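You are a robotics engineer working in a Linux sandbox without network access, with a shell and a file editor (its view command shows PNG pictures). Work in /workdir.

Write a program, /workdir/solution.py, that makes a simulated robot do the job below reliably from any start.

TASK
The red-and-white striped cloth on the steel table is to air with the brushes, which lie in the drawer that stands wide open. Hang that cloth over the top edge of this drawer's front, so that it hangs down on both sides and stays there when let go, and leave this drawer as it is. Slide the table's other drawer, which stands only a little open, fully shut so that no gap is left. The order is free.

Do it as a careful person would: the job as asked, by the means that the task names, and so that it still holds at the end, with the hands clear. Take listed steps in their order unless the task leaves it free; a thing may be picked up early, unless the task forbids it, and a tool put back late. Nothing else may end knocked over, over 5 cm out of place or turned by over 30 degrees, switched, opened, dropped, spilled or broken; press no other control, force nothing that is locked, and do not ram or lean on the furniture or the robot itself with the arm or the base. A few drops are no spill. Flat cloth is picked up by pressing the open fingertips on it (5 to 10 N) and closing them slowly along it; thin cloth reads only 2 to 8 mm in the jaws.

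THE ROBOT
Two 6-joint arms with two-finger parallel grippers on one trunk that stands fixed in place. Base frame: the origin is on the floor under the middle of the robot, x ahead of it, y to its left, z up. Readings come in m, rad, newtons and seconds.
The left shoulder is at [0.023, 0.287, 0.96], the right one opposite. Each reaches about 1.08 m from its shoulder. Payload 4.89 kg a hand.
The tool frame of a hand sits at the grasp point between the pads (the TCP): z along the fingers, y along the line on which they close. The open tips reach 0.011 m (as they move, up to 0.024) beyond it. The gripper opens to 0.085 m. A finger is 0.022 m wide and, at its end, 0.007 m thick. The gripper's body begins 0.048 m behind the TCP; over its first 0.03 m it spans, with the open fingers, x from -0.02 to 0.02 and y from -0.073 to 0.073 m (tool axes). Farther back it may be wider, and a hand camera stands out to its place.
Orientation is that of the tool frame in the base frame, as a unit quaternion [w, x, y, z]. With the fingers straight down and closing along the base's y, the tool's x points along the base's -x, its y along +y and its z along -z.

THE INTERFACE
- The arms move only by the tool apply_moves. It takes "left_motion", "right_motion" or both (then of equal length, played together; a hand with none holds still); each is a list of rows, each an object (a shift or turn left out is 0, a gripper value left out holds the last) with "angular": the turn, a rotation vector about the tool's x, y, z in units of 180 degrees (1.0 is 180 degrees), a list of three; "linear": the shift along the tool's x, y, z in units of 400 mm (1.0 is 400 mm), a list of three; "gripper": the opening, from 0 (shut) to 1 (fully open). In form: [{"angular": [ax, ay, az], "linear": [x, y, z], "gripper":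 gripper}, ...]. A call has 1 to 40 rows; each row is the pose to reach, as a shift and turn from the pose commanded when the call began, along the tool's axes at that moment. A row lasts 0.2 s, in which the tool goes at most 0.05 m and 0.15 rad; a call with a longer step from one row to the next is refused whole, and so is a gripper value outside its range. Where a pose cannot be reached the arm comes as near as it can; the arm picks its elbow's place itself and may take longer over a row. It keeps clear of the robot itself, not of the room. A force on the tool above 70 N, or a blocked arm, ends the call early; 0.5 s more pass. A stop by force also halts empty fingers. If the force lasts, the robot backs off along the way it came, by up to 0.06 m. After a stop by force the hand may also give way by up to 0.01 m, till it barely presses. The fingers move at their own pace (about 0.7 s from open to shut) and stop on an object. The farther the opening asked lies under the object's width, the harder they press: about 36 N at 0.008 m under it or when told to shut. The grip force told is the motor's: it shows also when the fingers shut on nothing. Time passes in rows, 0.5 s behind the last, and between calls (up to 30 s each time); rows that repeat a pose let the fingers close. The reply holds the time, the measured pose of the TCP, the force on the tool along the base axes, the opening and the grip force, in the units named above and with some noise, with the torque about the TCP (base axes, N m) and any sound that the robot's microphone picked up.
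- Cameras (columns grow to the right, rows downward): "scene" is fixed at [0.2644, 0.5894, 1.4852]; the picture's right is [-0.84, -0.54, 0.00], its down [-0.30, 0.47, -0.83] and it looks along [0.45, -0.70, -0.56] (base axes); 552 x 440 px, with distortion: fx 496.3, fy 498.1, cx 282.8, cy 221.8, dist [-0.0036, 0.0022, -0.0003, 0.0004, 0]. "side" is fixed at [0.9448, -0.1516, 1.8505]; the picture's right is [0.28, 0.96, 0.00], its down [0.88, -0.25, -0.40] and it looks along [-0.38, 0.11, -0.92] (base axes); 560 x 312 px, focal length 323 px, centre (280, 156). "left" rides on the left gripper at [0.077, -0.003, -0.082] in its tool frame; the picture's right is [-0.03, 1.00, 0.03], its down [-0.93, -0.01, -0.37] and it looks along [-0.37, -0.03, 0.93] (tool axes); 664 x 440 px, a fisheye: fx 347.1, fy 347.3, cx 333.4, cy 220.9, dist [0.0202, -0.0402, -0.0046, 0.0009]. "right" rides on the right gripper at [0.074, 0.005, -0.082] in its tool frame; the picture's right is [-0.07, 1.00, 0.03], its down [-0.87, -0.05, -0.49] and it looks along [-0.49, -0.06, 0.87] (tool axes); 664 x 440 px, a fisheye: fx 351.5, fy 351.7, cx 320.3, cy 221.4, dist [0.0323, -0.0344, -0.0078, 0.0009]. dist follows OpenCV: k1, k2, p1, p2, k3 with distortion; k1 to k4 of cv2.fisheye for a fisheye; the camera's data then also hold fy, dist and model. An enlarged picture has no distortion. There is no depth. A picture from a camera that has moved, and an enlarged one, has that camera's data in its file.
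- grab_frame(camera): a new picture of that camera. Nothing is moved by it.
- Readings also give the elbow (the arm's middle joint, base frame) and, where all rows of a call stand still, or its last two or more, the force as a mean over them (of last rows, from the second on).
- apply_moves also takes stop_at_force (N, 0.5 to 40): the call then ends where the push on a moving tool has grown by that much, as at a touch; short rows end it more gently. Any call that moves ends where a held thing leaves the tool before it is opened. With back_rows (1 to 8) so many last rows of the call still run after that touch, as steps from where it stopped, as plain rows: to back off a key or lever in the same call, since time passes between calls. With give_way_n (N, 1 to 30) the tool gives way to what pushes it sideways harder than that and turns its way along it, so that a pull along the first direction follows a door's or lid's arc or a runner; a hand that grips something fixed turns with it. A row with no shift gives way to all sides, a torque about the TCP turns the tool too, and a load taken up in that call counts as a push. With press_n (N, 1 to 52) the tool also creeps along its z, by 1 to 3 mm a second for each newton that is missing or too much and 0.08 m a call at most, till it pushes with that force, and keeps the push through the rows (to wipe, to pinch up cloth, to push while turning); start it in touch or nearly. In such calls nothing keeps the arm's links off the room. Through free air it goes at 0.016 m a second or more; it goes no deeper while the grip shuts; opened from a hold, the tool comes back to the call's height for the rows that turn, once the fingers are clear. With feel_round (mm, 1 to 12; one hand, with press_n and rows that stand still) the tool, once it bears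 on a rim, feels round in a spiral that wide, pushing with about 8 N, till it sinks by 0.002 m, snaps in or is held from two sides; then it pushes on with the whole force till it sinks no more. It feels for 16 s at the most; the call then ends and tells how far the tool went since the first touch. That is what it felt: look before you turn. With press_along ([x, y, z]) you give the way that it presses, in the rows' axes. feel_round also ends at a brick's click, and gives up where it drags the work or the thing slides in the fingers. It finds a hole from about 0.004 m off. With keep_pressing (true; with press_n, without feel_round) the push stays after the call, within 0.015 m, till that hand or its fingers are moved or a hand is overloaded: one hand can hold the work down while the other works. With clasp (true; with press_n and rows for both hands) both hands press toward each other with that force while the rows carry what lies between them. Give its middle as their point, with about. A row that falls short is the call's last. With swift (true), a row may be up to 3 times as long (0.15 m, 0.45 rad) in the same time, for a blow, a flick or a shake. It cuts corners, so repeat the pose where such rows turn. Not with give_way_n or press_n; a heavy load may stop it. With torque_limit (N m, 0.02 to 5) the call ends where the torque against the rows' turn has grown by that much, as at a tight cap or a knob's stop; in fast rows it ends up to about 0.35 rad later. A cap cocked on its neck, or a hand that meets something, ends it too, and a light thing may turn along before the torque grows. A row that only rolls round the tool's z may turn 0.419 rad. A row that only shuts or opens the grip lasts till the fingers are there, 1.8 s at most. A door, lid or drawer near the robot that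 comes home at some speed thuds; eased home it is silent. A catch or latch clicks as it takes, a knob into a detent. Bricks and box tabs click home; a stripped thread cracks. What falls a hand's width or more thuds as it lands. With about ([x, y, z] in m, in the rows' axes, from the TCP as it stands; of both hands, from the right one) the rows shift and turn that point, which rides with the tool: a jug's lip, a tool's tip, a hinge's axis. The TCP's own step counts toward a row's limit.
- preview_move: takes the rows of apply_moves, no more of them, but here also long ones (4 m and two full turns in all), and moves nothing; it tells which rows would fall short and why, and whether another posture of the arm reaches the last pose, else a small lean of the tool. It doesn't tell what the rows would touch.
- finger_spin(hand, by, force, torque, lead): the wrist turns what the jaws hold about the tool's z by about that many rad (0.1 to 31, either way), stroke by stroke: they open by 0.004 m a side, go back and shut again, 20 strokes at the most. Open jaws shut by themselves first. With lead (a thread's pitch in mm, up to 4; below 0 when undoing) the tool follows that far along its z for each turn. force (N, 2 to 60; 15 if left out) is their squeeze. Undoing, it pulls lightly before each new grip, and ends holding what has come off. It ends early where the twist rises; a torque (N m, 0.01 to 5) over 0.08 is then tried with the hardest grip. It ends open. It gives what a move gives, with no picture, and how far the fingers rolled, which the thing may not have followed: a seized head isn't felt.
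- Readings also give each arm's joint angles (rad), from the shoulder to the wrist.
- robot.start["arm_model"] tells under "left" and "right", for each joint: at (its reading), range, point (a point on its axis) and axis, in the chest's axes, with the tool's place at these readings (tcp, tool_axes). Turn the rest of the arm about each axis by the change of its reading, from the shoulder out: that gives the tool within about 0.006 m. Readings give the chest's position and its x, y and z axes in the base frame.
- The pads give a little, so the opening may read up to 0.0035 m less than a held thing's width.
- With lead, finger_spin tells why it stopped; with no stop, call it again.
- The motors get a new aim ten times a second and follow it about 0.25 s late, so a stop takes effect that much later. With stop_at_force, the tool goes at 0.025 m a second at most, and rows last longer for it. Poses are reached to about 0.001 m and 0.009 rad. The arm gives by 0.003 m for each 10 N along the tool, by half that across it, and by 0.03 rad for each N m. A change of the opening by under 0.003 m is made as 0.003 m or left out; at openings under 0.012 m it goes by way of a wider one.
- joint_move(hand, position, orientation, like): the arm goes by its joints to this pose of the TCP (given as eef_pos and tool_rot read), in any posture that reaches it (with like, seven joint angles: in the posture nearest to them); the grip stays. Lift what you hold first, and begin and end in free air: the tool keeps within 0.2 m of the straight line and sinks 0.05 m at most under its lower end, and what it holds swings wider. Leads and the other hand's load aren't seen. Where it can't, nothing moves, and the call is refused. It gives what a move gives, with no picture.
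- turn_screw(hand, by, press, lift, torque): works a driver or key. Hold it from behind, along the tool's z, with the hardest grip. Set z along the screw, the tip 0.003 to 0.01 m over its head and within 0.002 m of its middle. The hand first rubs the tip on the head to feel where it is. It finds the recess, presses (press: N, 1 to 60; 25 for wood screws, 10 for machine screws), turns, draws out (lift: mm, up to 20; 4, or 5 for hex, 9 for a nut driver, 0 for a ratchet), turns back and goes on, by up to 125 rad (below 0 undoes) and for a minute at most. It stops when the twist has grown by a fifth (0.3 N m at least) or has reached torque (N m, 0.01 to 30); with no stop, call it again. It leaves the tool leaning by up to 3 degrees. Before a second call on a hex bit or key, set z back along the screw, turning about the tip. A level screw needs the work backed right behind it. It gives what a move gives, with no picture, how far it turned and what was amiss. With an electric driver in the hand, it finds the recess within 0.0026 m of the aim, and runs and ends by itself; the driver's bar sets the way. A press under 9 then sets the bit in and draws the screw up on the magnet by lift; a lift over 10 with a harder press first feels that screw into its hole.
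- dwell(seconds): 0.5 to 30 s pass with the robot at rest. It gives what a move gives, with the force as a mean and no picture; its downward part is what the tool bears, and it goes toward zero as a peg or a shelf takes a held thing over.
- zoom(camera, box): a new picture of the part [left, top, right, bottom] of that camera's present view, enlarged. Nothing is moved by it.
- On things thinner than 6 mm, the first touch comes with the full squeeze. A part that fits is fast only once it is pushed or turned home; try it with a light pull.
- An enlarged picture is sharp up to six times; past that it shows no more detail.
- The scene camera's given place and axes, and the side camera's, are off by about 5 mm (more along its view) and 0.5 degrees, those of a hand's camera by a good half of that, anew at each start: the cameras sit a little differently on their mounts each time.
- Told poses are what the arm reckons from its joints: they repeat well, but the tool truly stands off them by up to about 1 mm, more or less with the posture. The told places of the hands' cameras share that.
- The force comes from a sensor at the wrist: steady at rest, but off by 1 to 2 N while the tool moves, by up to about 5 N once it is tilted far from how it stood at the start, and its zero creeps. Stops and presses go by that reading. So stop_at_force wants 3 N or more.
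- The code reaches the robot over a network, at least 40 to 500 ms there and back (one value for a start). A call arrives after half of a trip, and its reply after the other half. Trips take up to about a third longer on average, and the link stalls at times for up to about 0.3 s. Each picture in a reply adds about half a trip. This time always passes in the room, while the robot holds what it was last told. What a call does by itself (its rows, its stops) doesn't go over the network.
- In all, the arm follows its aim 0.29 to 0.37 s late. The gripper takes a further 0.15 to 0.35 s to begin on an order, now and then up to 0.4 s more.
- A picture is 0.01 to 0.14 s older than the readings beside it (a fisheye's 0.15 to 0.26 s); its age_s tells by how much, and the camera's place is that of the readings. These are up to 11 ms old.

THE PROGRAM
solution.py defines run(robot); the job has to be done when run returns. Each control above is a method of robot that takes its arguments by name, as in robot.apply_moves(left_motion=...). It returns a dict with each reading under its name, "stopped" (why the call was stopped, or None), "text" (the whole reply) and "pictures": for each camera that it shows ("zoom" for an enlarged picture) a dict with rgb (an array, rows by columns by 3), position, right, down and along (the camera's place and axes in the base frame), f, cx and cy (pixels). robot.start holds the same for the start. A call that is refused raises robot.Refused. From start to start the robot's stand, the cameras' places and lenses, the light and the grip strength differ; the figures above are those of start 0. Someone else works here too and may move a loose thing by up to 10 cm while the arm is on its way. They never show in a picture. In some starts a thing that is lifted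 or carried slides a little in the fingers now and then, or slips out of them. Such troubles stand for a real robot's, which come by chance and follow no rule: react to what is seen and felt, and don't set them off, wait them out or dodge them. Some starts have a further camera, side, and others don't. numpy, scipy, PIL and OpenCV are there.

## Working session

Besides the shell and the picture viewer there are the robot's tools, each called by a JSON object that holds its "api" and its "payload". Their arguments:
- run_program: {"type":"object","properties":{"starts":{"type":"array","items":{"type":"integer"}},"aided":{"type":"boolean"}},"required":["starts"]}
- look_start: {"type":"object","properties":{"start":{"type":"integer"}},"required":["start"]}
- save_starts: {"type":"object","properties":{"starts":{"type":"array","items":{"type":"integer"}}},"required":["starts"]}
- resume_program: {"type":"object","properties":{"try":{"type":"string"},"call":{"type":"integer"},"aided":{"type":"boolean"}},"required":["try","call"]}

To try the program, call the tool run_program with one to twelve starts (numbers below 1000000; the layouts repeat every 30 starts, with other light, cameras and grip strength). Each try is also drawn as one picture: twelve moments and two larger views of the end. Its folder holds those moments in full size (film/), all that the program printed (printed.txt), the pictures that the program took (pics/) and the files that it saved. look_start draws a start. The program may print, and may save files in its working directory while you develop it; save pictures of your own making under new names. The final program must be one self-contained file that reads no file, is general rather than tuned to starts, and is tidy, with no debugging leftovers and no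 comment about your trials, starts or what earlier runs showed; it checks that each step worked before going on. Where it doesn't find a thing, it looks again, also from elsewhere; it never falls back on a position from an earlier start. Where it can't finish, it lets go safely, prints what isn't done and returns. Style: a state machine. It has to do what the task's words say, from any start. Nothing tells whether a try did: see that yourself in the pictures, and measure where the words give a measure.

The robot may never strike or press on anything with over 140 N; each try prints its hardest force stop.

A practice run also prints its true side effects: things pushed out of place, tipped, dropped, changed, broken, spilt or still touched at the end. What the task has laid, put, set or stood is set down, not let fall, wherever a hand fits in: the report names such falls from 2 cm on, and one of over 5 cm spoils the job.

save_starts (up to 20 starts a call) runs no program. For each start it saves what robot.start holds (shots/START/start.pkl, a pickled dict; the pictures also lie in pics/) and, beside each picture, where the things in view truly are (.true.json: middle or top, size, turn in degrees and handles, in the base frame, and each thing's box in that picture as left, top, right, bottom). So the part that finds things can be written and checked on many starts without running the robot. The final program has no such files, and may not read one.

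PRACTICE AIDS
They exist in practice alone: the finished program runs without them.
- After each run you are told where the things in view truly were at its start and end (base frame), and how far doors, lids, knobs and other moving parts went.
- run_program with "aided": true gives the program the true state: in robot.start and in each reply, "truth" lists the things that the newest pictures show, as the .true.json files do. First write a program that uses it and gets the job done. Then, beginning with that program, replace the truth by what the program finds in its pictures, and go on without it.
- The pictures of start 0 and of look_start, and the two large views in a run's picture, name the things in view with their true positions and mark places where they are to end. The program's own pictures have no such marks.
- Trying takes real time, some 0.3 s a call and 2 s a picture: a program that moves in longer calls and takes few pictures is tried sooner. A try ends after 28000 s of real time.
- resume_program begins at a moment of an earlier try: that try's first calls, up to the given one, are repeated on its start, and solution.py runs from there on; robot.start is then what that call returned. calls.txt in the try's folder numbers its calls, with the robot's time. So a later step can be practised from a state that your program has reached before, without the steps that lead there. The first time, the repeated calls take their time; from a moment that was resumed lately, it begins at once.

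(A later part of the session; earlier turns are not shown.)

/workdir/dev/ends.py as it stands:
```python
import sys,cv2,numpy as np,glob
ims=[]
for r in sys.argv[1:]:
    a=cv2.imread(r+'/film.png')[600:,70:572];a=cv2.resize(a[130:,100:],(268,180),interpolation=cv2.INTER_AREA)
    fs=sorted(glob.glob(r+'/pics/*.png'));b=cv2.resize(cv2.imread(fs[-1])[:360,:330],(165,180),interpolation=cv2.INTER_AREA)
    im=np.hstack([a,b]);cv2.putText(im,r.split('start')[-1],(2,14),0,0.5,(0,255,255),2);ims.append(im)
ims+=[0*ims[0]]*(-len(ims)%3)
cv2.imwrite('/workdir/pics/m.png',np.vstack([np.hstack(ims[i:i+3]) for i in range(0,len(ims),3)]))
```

View /workdir/pics/m.png

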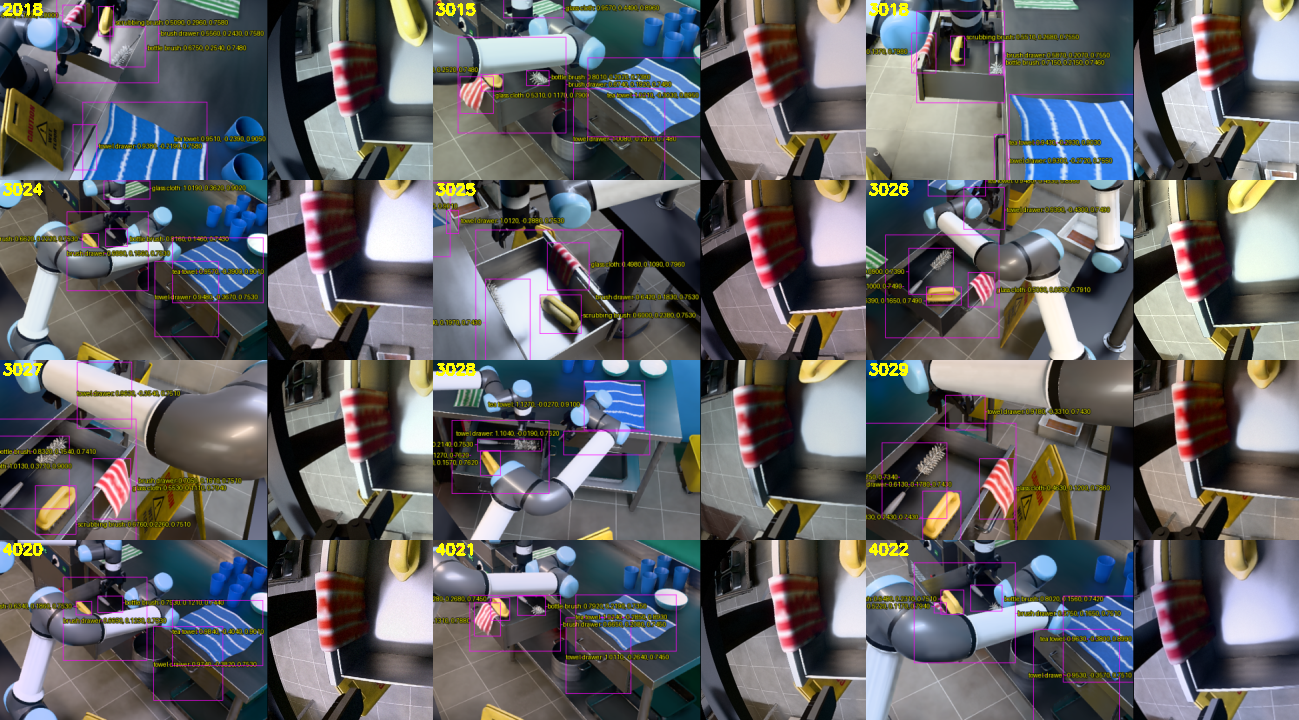

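{"api": "run_program", "payload": {"starts": [7331,15484,28765,44048,60913,123456,235718,314159,471830,592648,777777,904501]}}

```text
start 7331: the program ran to its end; ended at 106 s after 47 calls; force stops 0; side effects: none; picture: runs/034_start7331/film.png
truly, at the start (base frame, m): towel drawer middle [0.849, -0.402, 0.754], slid to 0.1 (shut 0.0, open 0.336); glass cloth middle [0.979, 0.094, 0.903], its own corners [[0.857, 0.177, 0.902], [0.857, 0.171, 0.904], [1.114, 0.131, 0.904], [1.116, 0.134, 0.902]], 56% lying open; tea towel middle [0.959, -0.431, 0.902], its own corners [[0.797, -0.265, 0.902], [0.795, -0.571, 0.902], [1.103, -0.584, 0.902], [1.104, -0.279, 0.902]], 100% lying open
truly, at the end (base frame, m): towel drawer middle [0.949, -0.408, 0.754], slid to -0.0 (shut 0.0, open 0.336); glass cloth middle [0.497, 0.054, 0.796], its own corners [[0.444, 0.122, 0.756], [0.442, 0.121, 0.762], [0.526, 0.106, 0.724], [0.524, 0.109, 0.724]], 20% lying open; brush drawer middle [0.649, 0.111, 0.754], slid to 0.33 (shut 0.0, open 0.336); bottle brush middle [0.767, 0.104, 0.744], turned -85.0 degrees; scrubbing brush middle [0.61, 0.172, 0.754], turned -68.0 degrees; tea towel middle [0.959, -0.431, 0.902], its own corners [[0.797, -0.265, 0.902], [0.795, -0.571, 0.902], [1.103, -0.584, 0.902], [1.104, -0.279, 0.902]], 100% lying open
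truly, parts that move: towel drawer slides from 0 (shut) to 336 (open) mm: 100 at the start, -0 to 100 on the way, -0 at the end; brush drawer slides from 0 (shut) to 336 (open) mm: 330 at the start, 330 to 330 on the way, 330 at the end
state: find_table
state: survey
state: shut_drawer
state: find_cloth
state: approach
state: pinch
state: lift
state: drape
state: release
state: check_hang
state: withdraw
done

start 15484: the program ran to its end; ended at 110 s after 47 calls; force stops 0; side effects: none; picture: runs/034_start15484/film.png
truly, at the start (base frame, m): towel drawer middle [0.872, -0.232, 0.762], slid to 0.1 (shut 0.0, open 0.336); glass cloth middle [0.936, 0.276, 0.911], its own corners [[0.803, 0.343, 0.91], [0.804, 0.337, 0.912], [1.064, 0.331, 0.912], [1.066, 0.334, 0.91]], 56% lying open; brush drawer middle [0.607, 0.25, 0.762], slid to 0.33 (shut 0.0, open 0.336); scrubbing brush middle [0.584, 0.308, 0.762], turned -120.0 degrees; bottle brush middle [0.734, 0.259, 0.752], turned -86.0 degrees
truly, at the end (base frame, m): towel drawer middle [0.972, -0.225, 0.762], slid to -0.0 (shut 0.0, open 0.336); glass cloth middle [0.463, 0.176, 0.805], its own corners [[0.401, 0.235, 0.764], [0.399, 0.234, 0.77], [0.484, 0.233, 0.734], [0.482, 0.234, 0.732]], 20% lying open; brush drawer middle [0.607, 0.25, 0.762], slid to 0.33 (shut 0.0, open 0.336); scrubbing brush middle [0.584, 0.308, 0.762], turned -120.0 degrees; bottle brush middle [0.734, 0.259, 0.752], turned -86.0 degrees; tea towel middle [0.985, -0.246, 0.91], its own corners [[0.803, -0.103, 0.91], [0.841, -0.406, 0.91], [1.148, -0.379, 0.91], [1.109, -0.076, 0.91]], 100% lying open
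truly, parts that move: towel drawer slides from 0 (shut) to 336 (open) mm: 100 at the start, -0 to 100 on the way, -0 at the end; brush drawer slides from 0 (shut) to 336 (open) mm: 330 at the start, 330 to 330 on the way, 330 at the end
state: find_table
state: survey
state: shut_drawer
state: find_cloth
state: approach
state: pinch
state: lift
state: drape
state: release
state: check_hang
state: withdraw
done

start 28765: the program ran to its end; ended at 122 s after 47 calls; force stops 0; side effects: none; picture: runs/034_start28765/film.png
truly, at the start (base frame, m): towel drawer middle [0.912, -0.297, 0.757], slid to 0.1 (shut 0.0, open 0.336); glass cloth middle [0.971, 0.213, 0.906], its own corners [[0.838, 0.278, 0.905], [0.839, 0.272, 0.907], [1.099, 0.269, 0.907], [1.1, 0.272, 0.905]], 56% lying open; brush drawer middle [0.686, 0.187, 0.757], slid to 0.2858 (shut 0.0, open 0.336); scrubbing brush middle [0.648, 0.247, 0.757], turned -85.0 degrees
truly, at the end (base frame, m): towel drawer middle [1.012, -0.288, 0.757], slid to -0.0 (shut 0.0, open 0.336); glass cloth middle [0.543, 0.112, 0.8], its own corners [[0.48, 0.171, 0.759], [0.479, 0.17, 0.764], [0.565, 0.168, 0.727], [0.563, 0.171, 0.727]], 20% lying open; brush drawer middle [0.686, 0.187, 0.757], slid to 0.2858 (shut 0.0, open 0.336); scrubbing brush middle [0.648, 0.247, 0.757], turned -85.0 degrees; bottle brush middle [0.813, 0.197, 0.747], turned -85.0 degrees; tea towel middle [1.024, -0.309, 0.905], its own corners [[0.841, -0.168, 0.905], [0.883, -0.471, 0.905], [1.189, -0.44, 0.905], [1.147, -0.138, 0.905]], 100% lying open; glass cloth middle [0.962, 0.443, 0.906], its own corners [[0.821, 0.489, 0.905], [0.822, 0.483, 0.907], [1.08, 0.516, 0.907], [1.081, 0.519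, 0.905]], 56% lying open
truly, parts that move: towel drawer slides from 0 (shut) to 336 (open) mm: 100 at the start, -0 to 100 on the way, -0 at the end; brush drawer slides from 0 (shut) to 336 (open) mm: 285.8 at the start, 285.8 to 285.8 on the way, 285.8 at the end
state: find_table
state: survey
state: shut_drawer
state: find_cloth
state: approach
state: pinch
state: lift
state: drape
state: release
state: check_hang
state: withdraw
done

start 44048: the program ran to its end; ended at 103 s after 46 calls; force stops 0; side effects: none; picture: runs/034_start44048/film.png
truly, at the start (base frame, m): towel drawer middle [0.838, -0.23, 0.745], slid to 0.1 (shut 0.0, open 0.336); glass cloth middle [0.884, 0.281, 0.894], its own corners [[0.749, 0.343, 0.893], [0.751, 0.337, 0.895], [1.011, 0.34, 0.895], [1.012, 0.343, 0.893]], 56% lying open; brush drawer middle [0.556, 0.243, 0.745], slid to 0.33 (shut 0.0, open 0.336); scrubbing brush middle [0.509, 0.296, 0.745], turned -67.0 degrees; bottle brush middle [0.675, 0.254, 0.736], turned -93.0 degrees; tea towel middle [0.951, -0.239, 0.893], its own corners [[0.764, -0.103, 0.893], [0.813, -0.405, 0.893], [1.119, -0.366, 0.893], [1.07, -0.065, 0.893]], 100% lying open
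truly, at the end (base frame, m): towel drawer middle [0.938, -0.219, 0.745], slid to 0.0 (shut 0.0, open 0.336); glass cloth middle [0.416, 0.161, 0.788], its own corners [[0.352, 0.219, 0.747], [0.35, 0.217, 0.752], [0.435, 0.22, 0.717], [0.433, 0.22, 0.715]], 20% lying open; brush drawer middle [0.556, 0.243, 0.745], slid to 0.33 (shut 0.0, open 0.336); bottle brush middle [0.675, 0.254, 0.736], turned -93.0 degrees; scrubbing brush middle [0.509, 0.296, 0.745], turned -67.0 degrees; tea towel middle [0.951, -0.239, 0.893], its own corners [[0.764, -0.103, 0.893], [0.813, -0.405, 0.893], [1.119, -0.366, 0.893], [1.07, -0.065, 0.893]], 100% lying open
truly, parts that move: towel drawer slides from 0 (shut) to 336 (open) mm: 100 at the start, -0 to 100 on the way, 0 at the end; brush drawer slides from 0 (shut) to 336 (open) mm: 330 at the start, 330 to 330 on the way, 330 at the end
state: find_table
state: survey
state: shut_drawer
state: find_cloth
state: approach
state: pinch
state: lift
state: drape
state: release
state: check_hang
state: withdraw
done

start 60913: the program ran to its end; ended at 116 s after 47 calls; force stops 0; side effects: none; picture: runs/034_start60913/film.png
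truly, at the start (base frame, m): towel drawer middle [0.819, -0.369, 0.754], slid to 0.1 (shut 0.0, open 0.336); glass cloth middle [0.953, 0.126, 0.902], its own corners [[0.831, 0.21, 0.902], [0.831, 0.204, 0.903], [1.088, 0.162, 0.903], [1.09, 0.165, 0.902]], 56% lying open; tea towel middle [0.928, -0.398, 0.901], its own corners [[0.768, -0.231, 0.902], [0.763, -0.537, 0.902], [1.071, -0.553, 0.902], [1.075, -0.247, 0.902]], 100% lying open; brush drawer middle [0.671, 0.142, 0.754], slid to 0.2824 (shut 0.0, open 0.336); scrubbing brush middle [0.643, 0.208, 0.754], turned -94.0 degrees
truly, at the end (base frame, m): towel drawer middle [0.918, -0.376, 0.754], slid to 0.0 (shut 0.0, open 0.336); glass cloth middle [0.518, 0.089, 0.796], its own corners [[0.465, 0.157, 0.756], [0.464, 0.156, 0.761], [0.548, 0.142, 0.724], [0.545, 0.144, 0.723]], 21% lying open; brush drawer middle [0.671, 0.142, 0.754], slid to 0.2824 (shut 0.0, open 0.336); scrubbing brush middle [0.643, 0.208, 0.754], turned -94.0 degrees; bottle brush middle [0.798, 0.134, 0.744], turned -94.0 degrees; tea towel middle [0.928, -0.398, 0.901], its own corners [[0.768, -0.231, 0.902], [0.763, -0.537, 0.902], [1.071, -0.553, 0.902], [1.075, -0.247, 0.902]], 100% lying open; glass cloth middle [0.979, 0.355, 0.902], its own corners [[0.846, 0.421, 0.902], [0.847, 0.415, 0.903], [1.107, 0.409, 0.903], [1.108, 0.412, 0.902]], 56% lying open
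truly, parts that move: towel drawer slides from 0 (shut) to 336 (open) mm: 100 at the start, -0 to 100 on the way, 0 at the end; brush drawer slides from 0 (shut) to 336 (open) mm: 282.4 at the start, 282.4 to 282.4 on the way, 282.4 at the end
state: find_table
state: survey
state: shut_drawer
state: find_cloth
state: approach
state: pinch
state: lift
state: drape
state: release
state: check_hang
state: withdraw
done

start 123456: the program ran to its end; ended at 121 s after 47 calls; force stops 0; side effects: none; picture: runs/034_start123456/film.png
truly, at the start (base frame, m): towel drawer middle [0.865, -0.351, 0.754], slid to 0.1 (shut 0.0, open 0.336); glass cloth middle [0.97, 0.151, 0.903], its own corners [[0.843, 0.228, 0.902], [0.844, 0.222, 0.904], [1.102, 0.195, 0.904], [1.104, 0.198, 0.902]], 56% lying open; brush drawer middle [0.639, 0.151, 0.754], slid to 0.33 (shut 0.0, open 0.336); scrubbing brush middle [0.613, 0.219, 0.754], turned -39.0 degrees
truly, at the end (base frame, m): towel drawer middle [0.965, -0.352, 0.754], slid to 0.0 (shut 0.0, open 0.336); glass cloth middle [0.49, 0.093, 0.797], its own corners [[0.435, 0.157, 0.756], [0.433, 0.156, 0.761], [0.517, 0.15, 0.727], [0.516, 0.15, 0.724]], 19% lying open; brush drawer middle [0.639, 0.151, 0.754], slid to 0.33 (shut 0.0, open 0.336); bottle brush middle [0.758, 0.152, 0.744], turned -95.0 degrees; scrubbing brush middle [0.613, 0.219, 0.754], turned -39.0 degrees; tea towel middle [0.976, -0.373, 0.902], its own corners [[0.806, -0.217, 0.902], [0.82, -0.522, 0.902], [1.127, -0.519, 0.902], [1.114, -0.214, 0.902]], 100% lying open
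truly, parts that move: towel drawer slides from 0 (shut) to 336 (open) mm: 100 at the start, -0 to 100 on the way, 0 at the end; brush drawer slides from 0 (shut) to 336 (open) mm: 330 at the start, 330 to 330 on the way, 330 at the end
state: find_table
state: survey
state: shut_drawer
state: find_cloth
state: approach
state: pinch
state: lift
state: drape
state: release
state: check_hang
state: withdraw
done

start 235718: the program ran to its end; ended at 100 s after 46 calls; force stops 0; side effects: none; picture: runs/034_start235718/film.png
truly, at the start (base frame, m): towel drawer middle [0.838, -0.23, 0.746], slid to 0.1 (shut 0.0, open 0.336); glass cloth middle [0.884, 0.281, 0.895], its own corners [[0.749, 0.343, 0.894], [0.751, 0.337, 0.896], [1.011, 0.34, 0.896], [1.012, 0.343, 0.894]], 56% lying open; brush drawer middle [0.57, 0.244, 0.746], slid to 0.3161 (shut 0.0, open 0.336); glass cloth middle [0.869, 0.511, 0.895], its own corners [[0.727, 0.553, 0.894], [0.729, 0.547, 0.896], [0.986, 0.587, 0.896], [0.987, 0.59, 0.894]], 56% lying open; scrubbing brush middle [0.531, 0.304, 0.746], turned -84.0 degrees; bottle brush middle [0.697, 0.258, 0.736], turned -84.0 degrees
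truly, at the end (base frame, m): towel drawer middle [0.938, -0.219, 0.746], slid to -0.0 (shut 0.0, open 0.336); glass cloth middle [0.429, 0.169, 0.789], its own corners [[0.365, 0.226, 0.748], [0.364, 0.224, 0.752], [0.448, 0.229, 0.72], [0.447, 0.228, 0.716]], 20% lying open; brush drawer middle [0.57, 0.244, 0.746], slid to 0.3161 (shut 0.0, open 0.336); scrubbing brush middle [0.531, 0.304, 0.746], turned -84.0 degrees; bottle brush middle [0.697, 0.258, 0.736], turned -84.0 degrees; tea towel middle [0.951, -0.239, 0.894], its own corners [[0.764, -0.103, 0.894], [0.813, -0.405, 0.894], [1.119, -0.366, 0.894], [1.07, -0.065, 0.894]], 100% lying open
truly, parts that move: towel drawer slides from 0 (shut) to 336 (open) mm: 100 at the start, -0 to 100 on the way, -0 at the end; brush drawer slides from 0 (shut) to 336 (open) mm: 316.1 at the start, 316.1 to 316.1 on the way, 316.1 at the end
state: find_table
state: survey
state: shut_drawer
state: find_cloth
state: approach
state: pinch
state: lift
state: drape
state: release
state: check_hang
state: withdraw
done

start 314159: the program ran to its end; ended at 113 s after 46 calls; force stops 0; side effects: none; picture: runs/034_start314159/film.png
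truly, at the start (base frame, m): towel drawer middle [0.818, -0.328, 0.759], slid to 0.1 (shut 0.0, open 0.336); glass cloth middle [0.934, 0.171, 0.907], its own corners [[0.809, 0.251, 0.907], [0.809, 0.245, 0.908], [1.067, 0.213, 0.908], [1.069, 0.215, 0.907]], 56% lying open; tea towel middle [0.928, -0.353, 0.907], its own corners [[0.762, -0.193, 0.907], [0.769, -0.498, 0.907], [1.077, -0.502, 0.907], [1.07, -0.197, 0.907]], 100% lying open; brush drawer middle [0.624, 0.178, 0.759], slid to 0.3096 (shut 0.0, open 0.336); scrubbing brush middle [0.593, 0.242, 0.759], turned -92.0 degrees
truly, at the end (base frame, m): towel drawer middle [0.918, -0.331, 0.759], slid to 0.0 (shut 0.0, open 0.336); glass cloth middle [0.473, 0.116, 0.801], its own corners [[0.419, 0.181, 0.761], [0.416, 0.18, 0.766], [0.502, 0.172, 0.731], [0.5, 0.173, 0.728]], 21% lying open; brush drawer middle [0.624, 0.178, 0.759], slid to 0.3096 (shut 0.0, open 0.336); scrubbing brush middle [0.593, 0.242, 0.759], turned -92.0 degrees; bottle brush middle [0.751, 0.174, 0.749], turned -92.0 degrees; tea towel middle [0.928, -0.353, 0.907], its own corners [[0.762, -0.193, 0.907], [0.769, -0.498, 0.907], [1.077, -0.502, 0.907], [1.07, -0.197, 0.907]], 100% lying open
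truly, parts that move: towel drawer slides from 0 (shut) to 336 (open) mm: 100 at the start, -0 to 100 on the way, 0 at the end; brush drawer slides from 0 (shut) to 336 (open) mm: 309.6 at the start, 309.6 to 309.6 on the way, 309.6 at the end
state: find_table
state: survey
state: shut_drawer
state: find_cloth
state: approach
state: pinch
state: lift
state: drape
state: release
state: check_hang
state: withdraw
done

start 471830: the program ran to its end; ended at 126 s after 58 calls; force stops 0; side effects: none; picture: runs/034_start471830/film.png
truly, at the start (base frame, m): towel drawer middle [0.832, -0.453, 0.756], slid to 0.1 (shut 0.0, open 0.336); glass cloth middle [0.986, 0.036, 0.905], its own corners [[0.867, 0.125, 0.904], [0.867, 0.119, 0.906], [1.121, 0.067, 0.906], [1.123, 0.07, 0.904]], 56% lying open; tea towel middle [0.94, -0.486, 0.904], its own corners [[0.787, -0.314, 0.904], [0.771, -0.619, 0.904], [1.077, -0.646, 0.904], [1.093, -0.341, 0.904]], 100% lying open
truly, at the end (base frame, m): towel drawer middle [0.932, -0.464, 0.756], slid to -0.0 (shut 0.0, open 0.336); glass cloth middle [0.548, 0.016, 0.799], its own corners [[0.497, 0.087, 0.758], [0.496, 0.086, 0.764], [0.58, 0.067, 0.726], [0.577, 0.07, 0.726]], 21% lying open; brush drawer middle [0.703, 0.064, 0.756], slid to 0.2838 (shut 0.0, open 0.336); scrubbing brush middle [0.677, 0.13, 0.756], turned -96.0 degrees; bottle brush middle [0.83, 0.05, 0.746], turned -96.0 degrees; tea towel middle [0.94, -0.486, 0.904], its own corners [[0.787, -0.314, 0.904], [0.771, -0.619, 0.904], [1.077, -0.646, 0.904], [1.093, -0.341, 0.904]], 100% lying open; glass cloth middle [1.02, 0.264, 0.905], its own corners [[0.89, 0.336, 0.904], [0.89, 0.33, 0.906], [1.15, 0.314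, 0.906], [1.151, 0.317, 0.904]], 56% lying open
truly, parts that move: towel drawer slides from 0 (shut) to 336 (open) mm: 100 at the start, -0 to 100 on the way, -0 at the end; brush drawer slides from 0 (shut) to 336 (open) mm: 283.8 at the start, 283.8 to 283.8 on the way, 283.8 at the end
state: find_table
state: survey
state: shut_drawer
state: find_cloth
state: approach
state: draw_near
state: find_cloth
state: approach
state: pinch
state: lift
state: drape
state: release
state: check_hang
state: withdraw
done

start 592648: the program ran to its end; ended at 118 s after 47 calls; force stops 0; side effects: none; picture: runs/034_start592648/film.png
truly, at the start (base frame, m): towel drawer middle [0.837, -0.346, 0.758], slid to 0.1 (shut 0.0, open 0.336); glass cloth middle [0.96, 0.151, 0.907], its own corners [[0.836, 0.233, 0.906], [0.836, 0.227, 0.908], [1.094, 0.191, 0.908], [1.096, 0.194, 0.906]], 56% lying open; brush drawer middle [0.63, 0.164, 0.758], slid to 0.33 (shut 0.0, open 0.336); scrubbing brush middle [0.614, 0.222, 0.758], turned -142.0 degrees; tea towel middle [0.947, -0.373, 0.906], its own corners [[0.783, -0.21, 0.906], [0.786, -0.516, 0.906], [1.094, -0.524, 0.906], [1.091, -0.219, 0.906]], 100% lying open; bottle brush middle [0.757, 0.158, 0.748], turned -93.0 degrees
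truly, at the end (base frame, m): towel drawer middle [0.937, -0.351, 0.758], slid to -0.0 (shut 0.0, open 0.336); glass cloth middle [0.478, 0.109, 0.801], its own corners [[0.424, 0.175, 0.76], [0.422, 0.175, 0.766], [0.507, 0.162, 0.728], [0.505, 0.165, 0.727]], 19% lying open; brush drawer middle [0.63, 0.164, 0.758], slid to 0.33 (shut 0.0, open 0.336); scrubbing brush middle [0.614, 0.222, 0.758], turned -142.0 degrees; bottle brush middle [0.757, 0.158, 0.748], turned -93.0 degrees; tea towel middle [0.947, -0.373, 0.906], its own corners [[0.783, -0.21, 0.906], [0.786, -0.516, 0.906], [1.094, -0.524, 0.906], [1.091, -0.219, 0.906]], 100% lying open
truly, parts that move: towel drawer slides from 0 (shut) to 336 (open) mm: 100 at the start, -0 to 100 on the way, -0 at the end; brush drawer slides from 0 (shut) to 336 (open) mm: 330 at the start, 330 to 330 on the way, 330 at the end
state: find_table
state: survey
state: shut_drawer
state: find_cloth
state: approach
state: pinch
state: lift
state: drape
state: release
state: check_hang
state: withdraw
done

start 777777: the program ran to its end; ended at 117 s after 47 calls; force stops 0; side effects: none; picture: runs/034_start777777/film.png
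truly, at the start (base frame, m): towel drawer middle [0.863, -0.348, 0.758], slid to 0.1 (shut 0.0, open 0.336); glass cloth middle [0.991, 0.148, 0.906], its own corners [[0.868, 0.231, 0.905], [0.868, 0.225, 0.907], [1.125, 0.186, 0.907], [1.127, 0.189, 0.905]], 56% lying open; brush drawer middle [0.661, 0.164, 0.758], slid to 0.33 (shut 0.0, open 0.336); scrubbing brush middle [0.633, 0.234, 0.758], turned -58.0 degrees
truly, at the end (base frame, m): towel drawer middle [0.963, -0.354, 0.758], slid to -0.0 (shut 0.0, open 0.336); glass cloth middle [0.509, 0.107, 0.8], its own corners [[0.456, 0.174, 0.759], [0.453, 0.173, 0.765], [0.538, 0.161, 0.728], [0.536, 0.163, 0.727]], 20% lying open; brush drawer middle [0.661, 0.164, 0.758], slid to 0.33 (shut 0.0, open 0.336); scrubbing brush middle [0.633, 0.234, 0.758], turned -58.0 degrees; bottle brush middle [0.786, 0.165, 0.748], turned -94.0 degrees; tea towel middle [0.973, -0.376, 0.905], its own corners [[0.81, -0.211, 0.905], [0.81, -0.517, 0.905], [1.118, -0.528, 0.905], [1.118, -0.223, 0.905]], 100% lying open
truly, parts that move: towel drawer slides from 0 (shut) to 336 (open) mm: 100 at the start, -0 to 100 on the way, -0 at the end; brush drawer slides from 0 (shut) to 336 (open) mm: 330 at the start, 330 to 330 on the way, 330 at the end
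state: find_table
state: survey
state: shut_drawer
state: find_cloth
state: approach
state: pinch
state: lift
state: drape
state: release
state: check_hang
state: withdraw
done

start 904501: the program ran to its end; ended at 103 s after 47 calls; force stops 0; side effects: none; picture: runs/034_start904501/film.png
truly, at the start (base frame, m): towel drawer middle [0.912, -0.273, 0.759], slid to 0.1 (shut 0.0, open 0.336); glass cloth middle [0.968, 0.237, 0.908], its own corners [[0.835, 0.302, 0.907], [0.836, 0.295, 0.909], [1.096, 0.294, 0.909], [1.097, 0.296, 0.907]], 56% lying open; scrubbing brush middle [0.625, 0.268, 0.759], turned -85.0 degrees; brush drawer middle [0.662, 0.208, 0.759], slid to 0.307 (shut 0.0, open 0.336)
truly, at the end (base frame, m): towel drawer middle [1.011, -0.264, 0.759], slid to -0.0 (shut 0.0, open 0.336); glass cloth middle [0.52, 0.129, 0.802], its own corners [[0.458, 0.188, 0.76], [0.457, 0.187, 0.766], [0.542, 0.186, 0.73], [0.54, 0.188, 0.729]], 20% lying open; brush drawer middle [0.662, 0.208, 0.759], slid to 0.307 (shut 0.0, open 0.336); scrubbing brush middle [0.625, 0.268, 0.759], turned -85.0 degrees; bottle brush middle [0.79, 0.219, 0.749], turned -85.0 degrees; tea towel middle [1.024, -0.285, 0.907], its own corners [[0.84, -0.145, 0.907], [0.883, -0.447, 0.907], [1.189, -0.415, 0.907], [1.147, -0.113, 0.907]], 100% lying open
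truly, parts that move: towel drawer slides from 0 (shut) to 336 (open) mm: 100 at the start, -0 to 100 on the way, -0 at the end; brush drawer slides from 0 (shut) to 336 (open) mm: 307 at the start, 307 to 307 on the way, 307 at the end
state: find_table
state: survey
state: shut_drawer
state: find_cloth
state: approach
state: pinch
state: lift
state: drape
state: release
state: check_hang
state: withdraw
done
```

```bash
cd /workdir && python dev/ends.py runs/034_* && cmp solution.py runs/034_start7331/solution.py && echo same && grep -n "open(\|imwrite\|truth\|pickle\|json\|print(" solution.py; grep -n "#" solution.py
```

```text
same
448:    def open(self, opening):
480:            print("state:", state.__name__)
484:                print("stopped:", trouble)
486:        print("not done: " + "; ".join(self.undone.values()) if self.undone else "done")
613:            hand.open(PINCH_OPENING)
663:        hand.open(0.04)
669:        hand.open(0.026)
687:                self.left.open(0.04)
17:# Shape of the table and of a shut drawer (m).
24:TABLE_LOW, TABLE_HIGH = np.array([-0.37, -0.71, -0.21]), np.array([0.06, 0.22, 0.01])  # box round all that
26:# The gripper (m) and the limit of one call.
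29:# Room that fingers, knuckles, camera and wrist need: tool x from and to, tool y to either side,
30:# and the height above the fingertips at which each begins.
34:# A plan is a picture redrawn as if its camera looked straight down: rows along u, columns along v.
37:ALONG_U = -np.pi / 2  # heading at which the fingers close along u
38:HEADINGS = np.radians(np.arange(-180, 91, 15))  # those that the wrist can take
42:LEAST_SCORE = 0.8  # of a fit that counts as the table
61:# ---------------------------------------------------------------- cameras
137:# ---------------------------------------------------------------- finding the table
232:    seen[:12] = seen[:, :14] = seen[:, -14:] = False  # the walls mirror the brushes
239:# ---------------------------------------------------------------- finding the cloth
366:# ---------------------------------------------------------------- hands
463:# ---------------------------------------------------------------- the job
647:                self.edge[1] /= 3  # nearer to the middle of the front
```

View /workdir/pics/m.png

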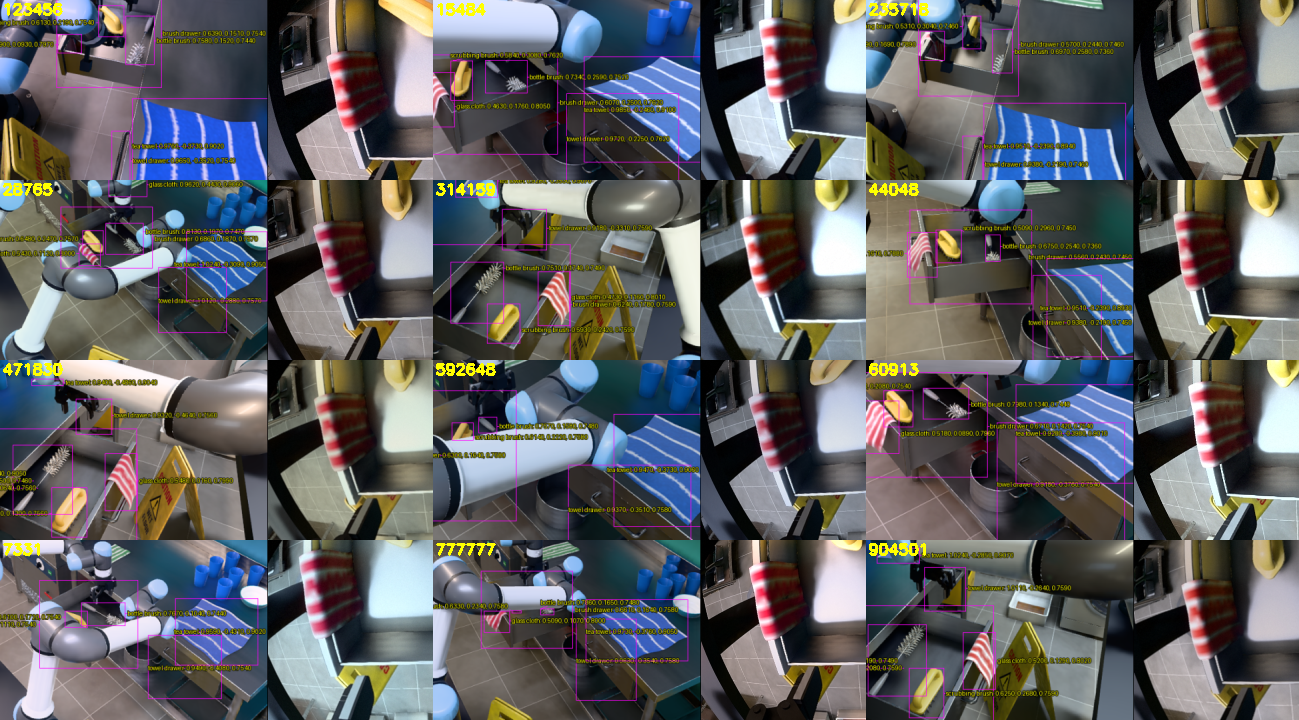

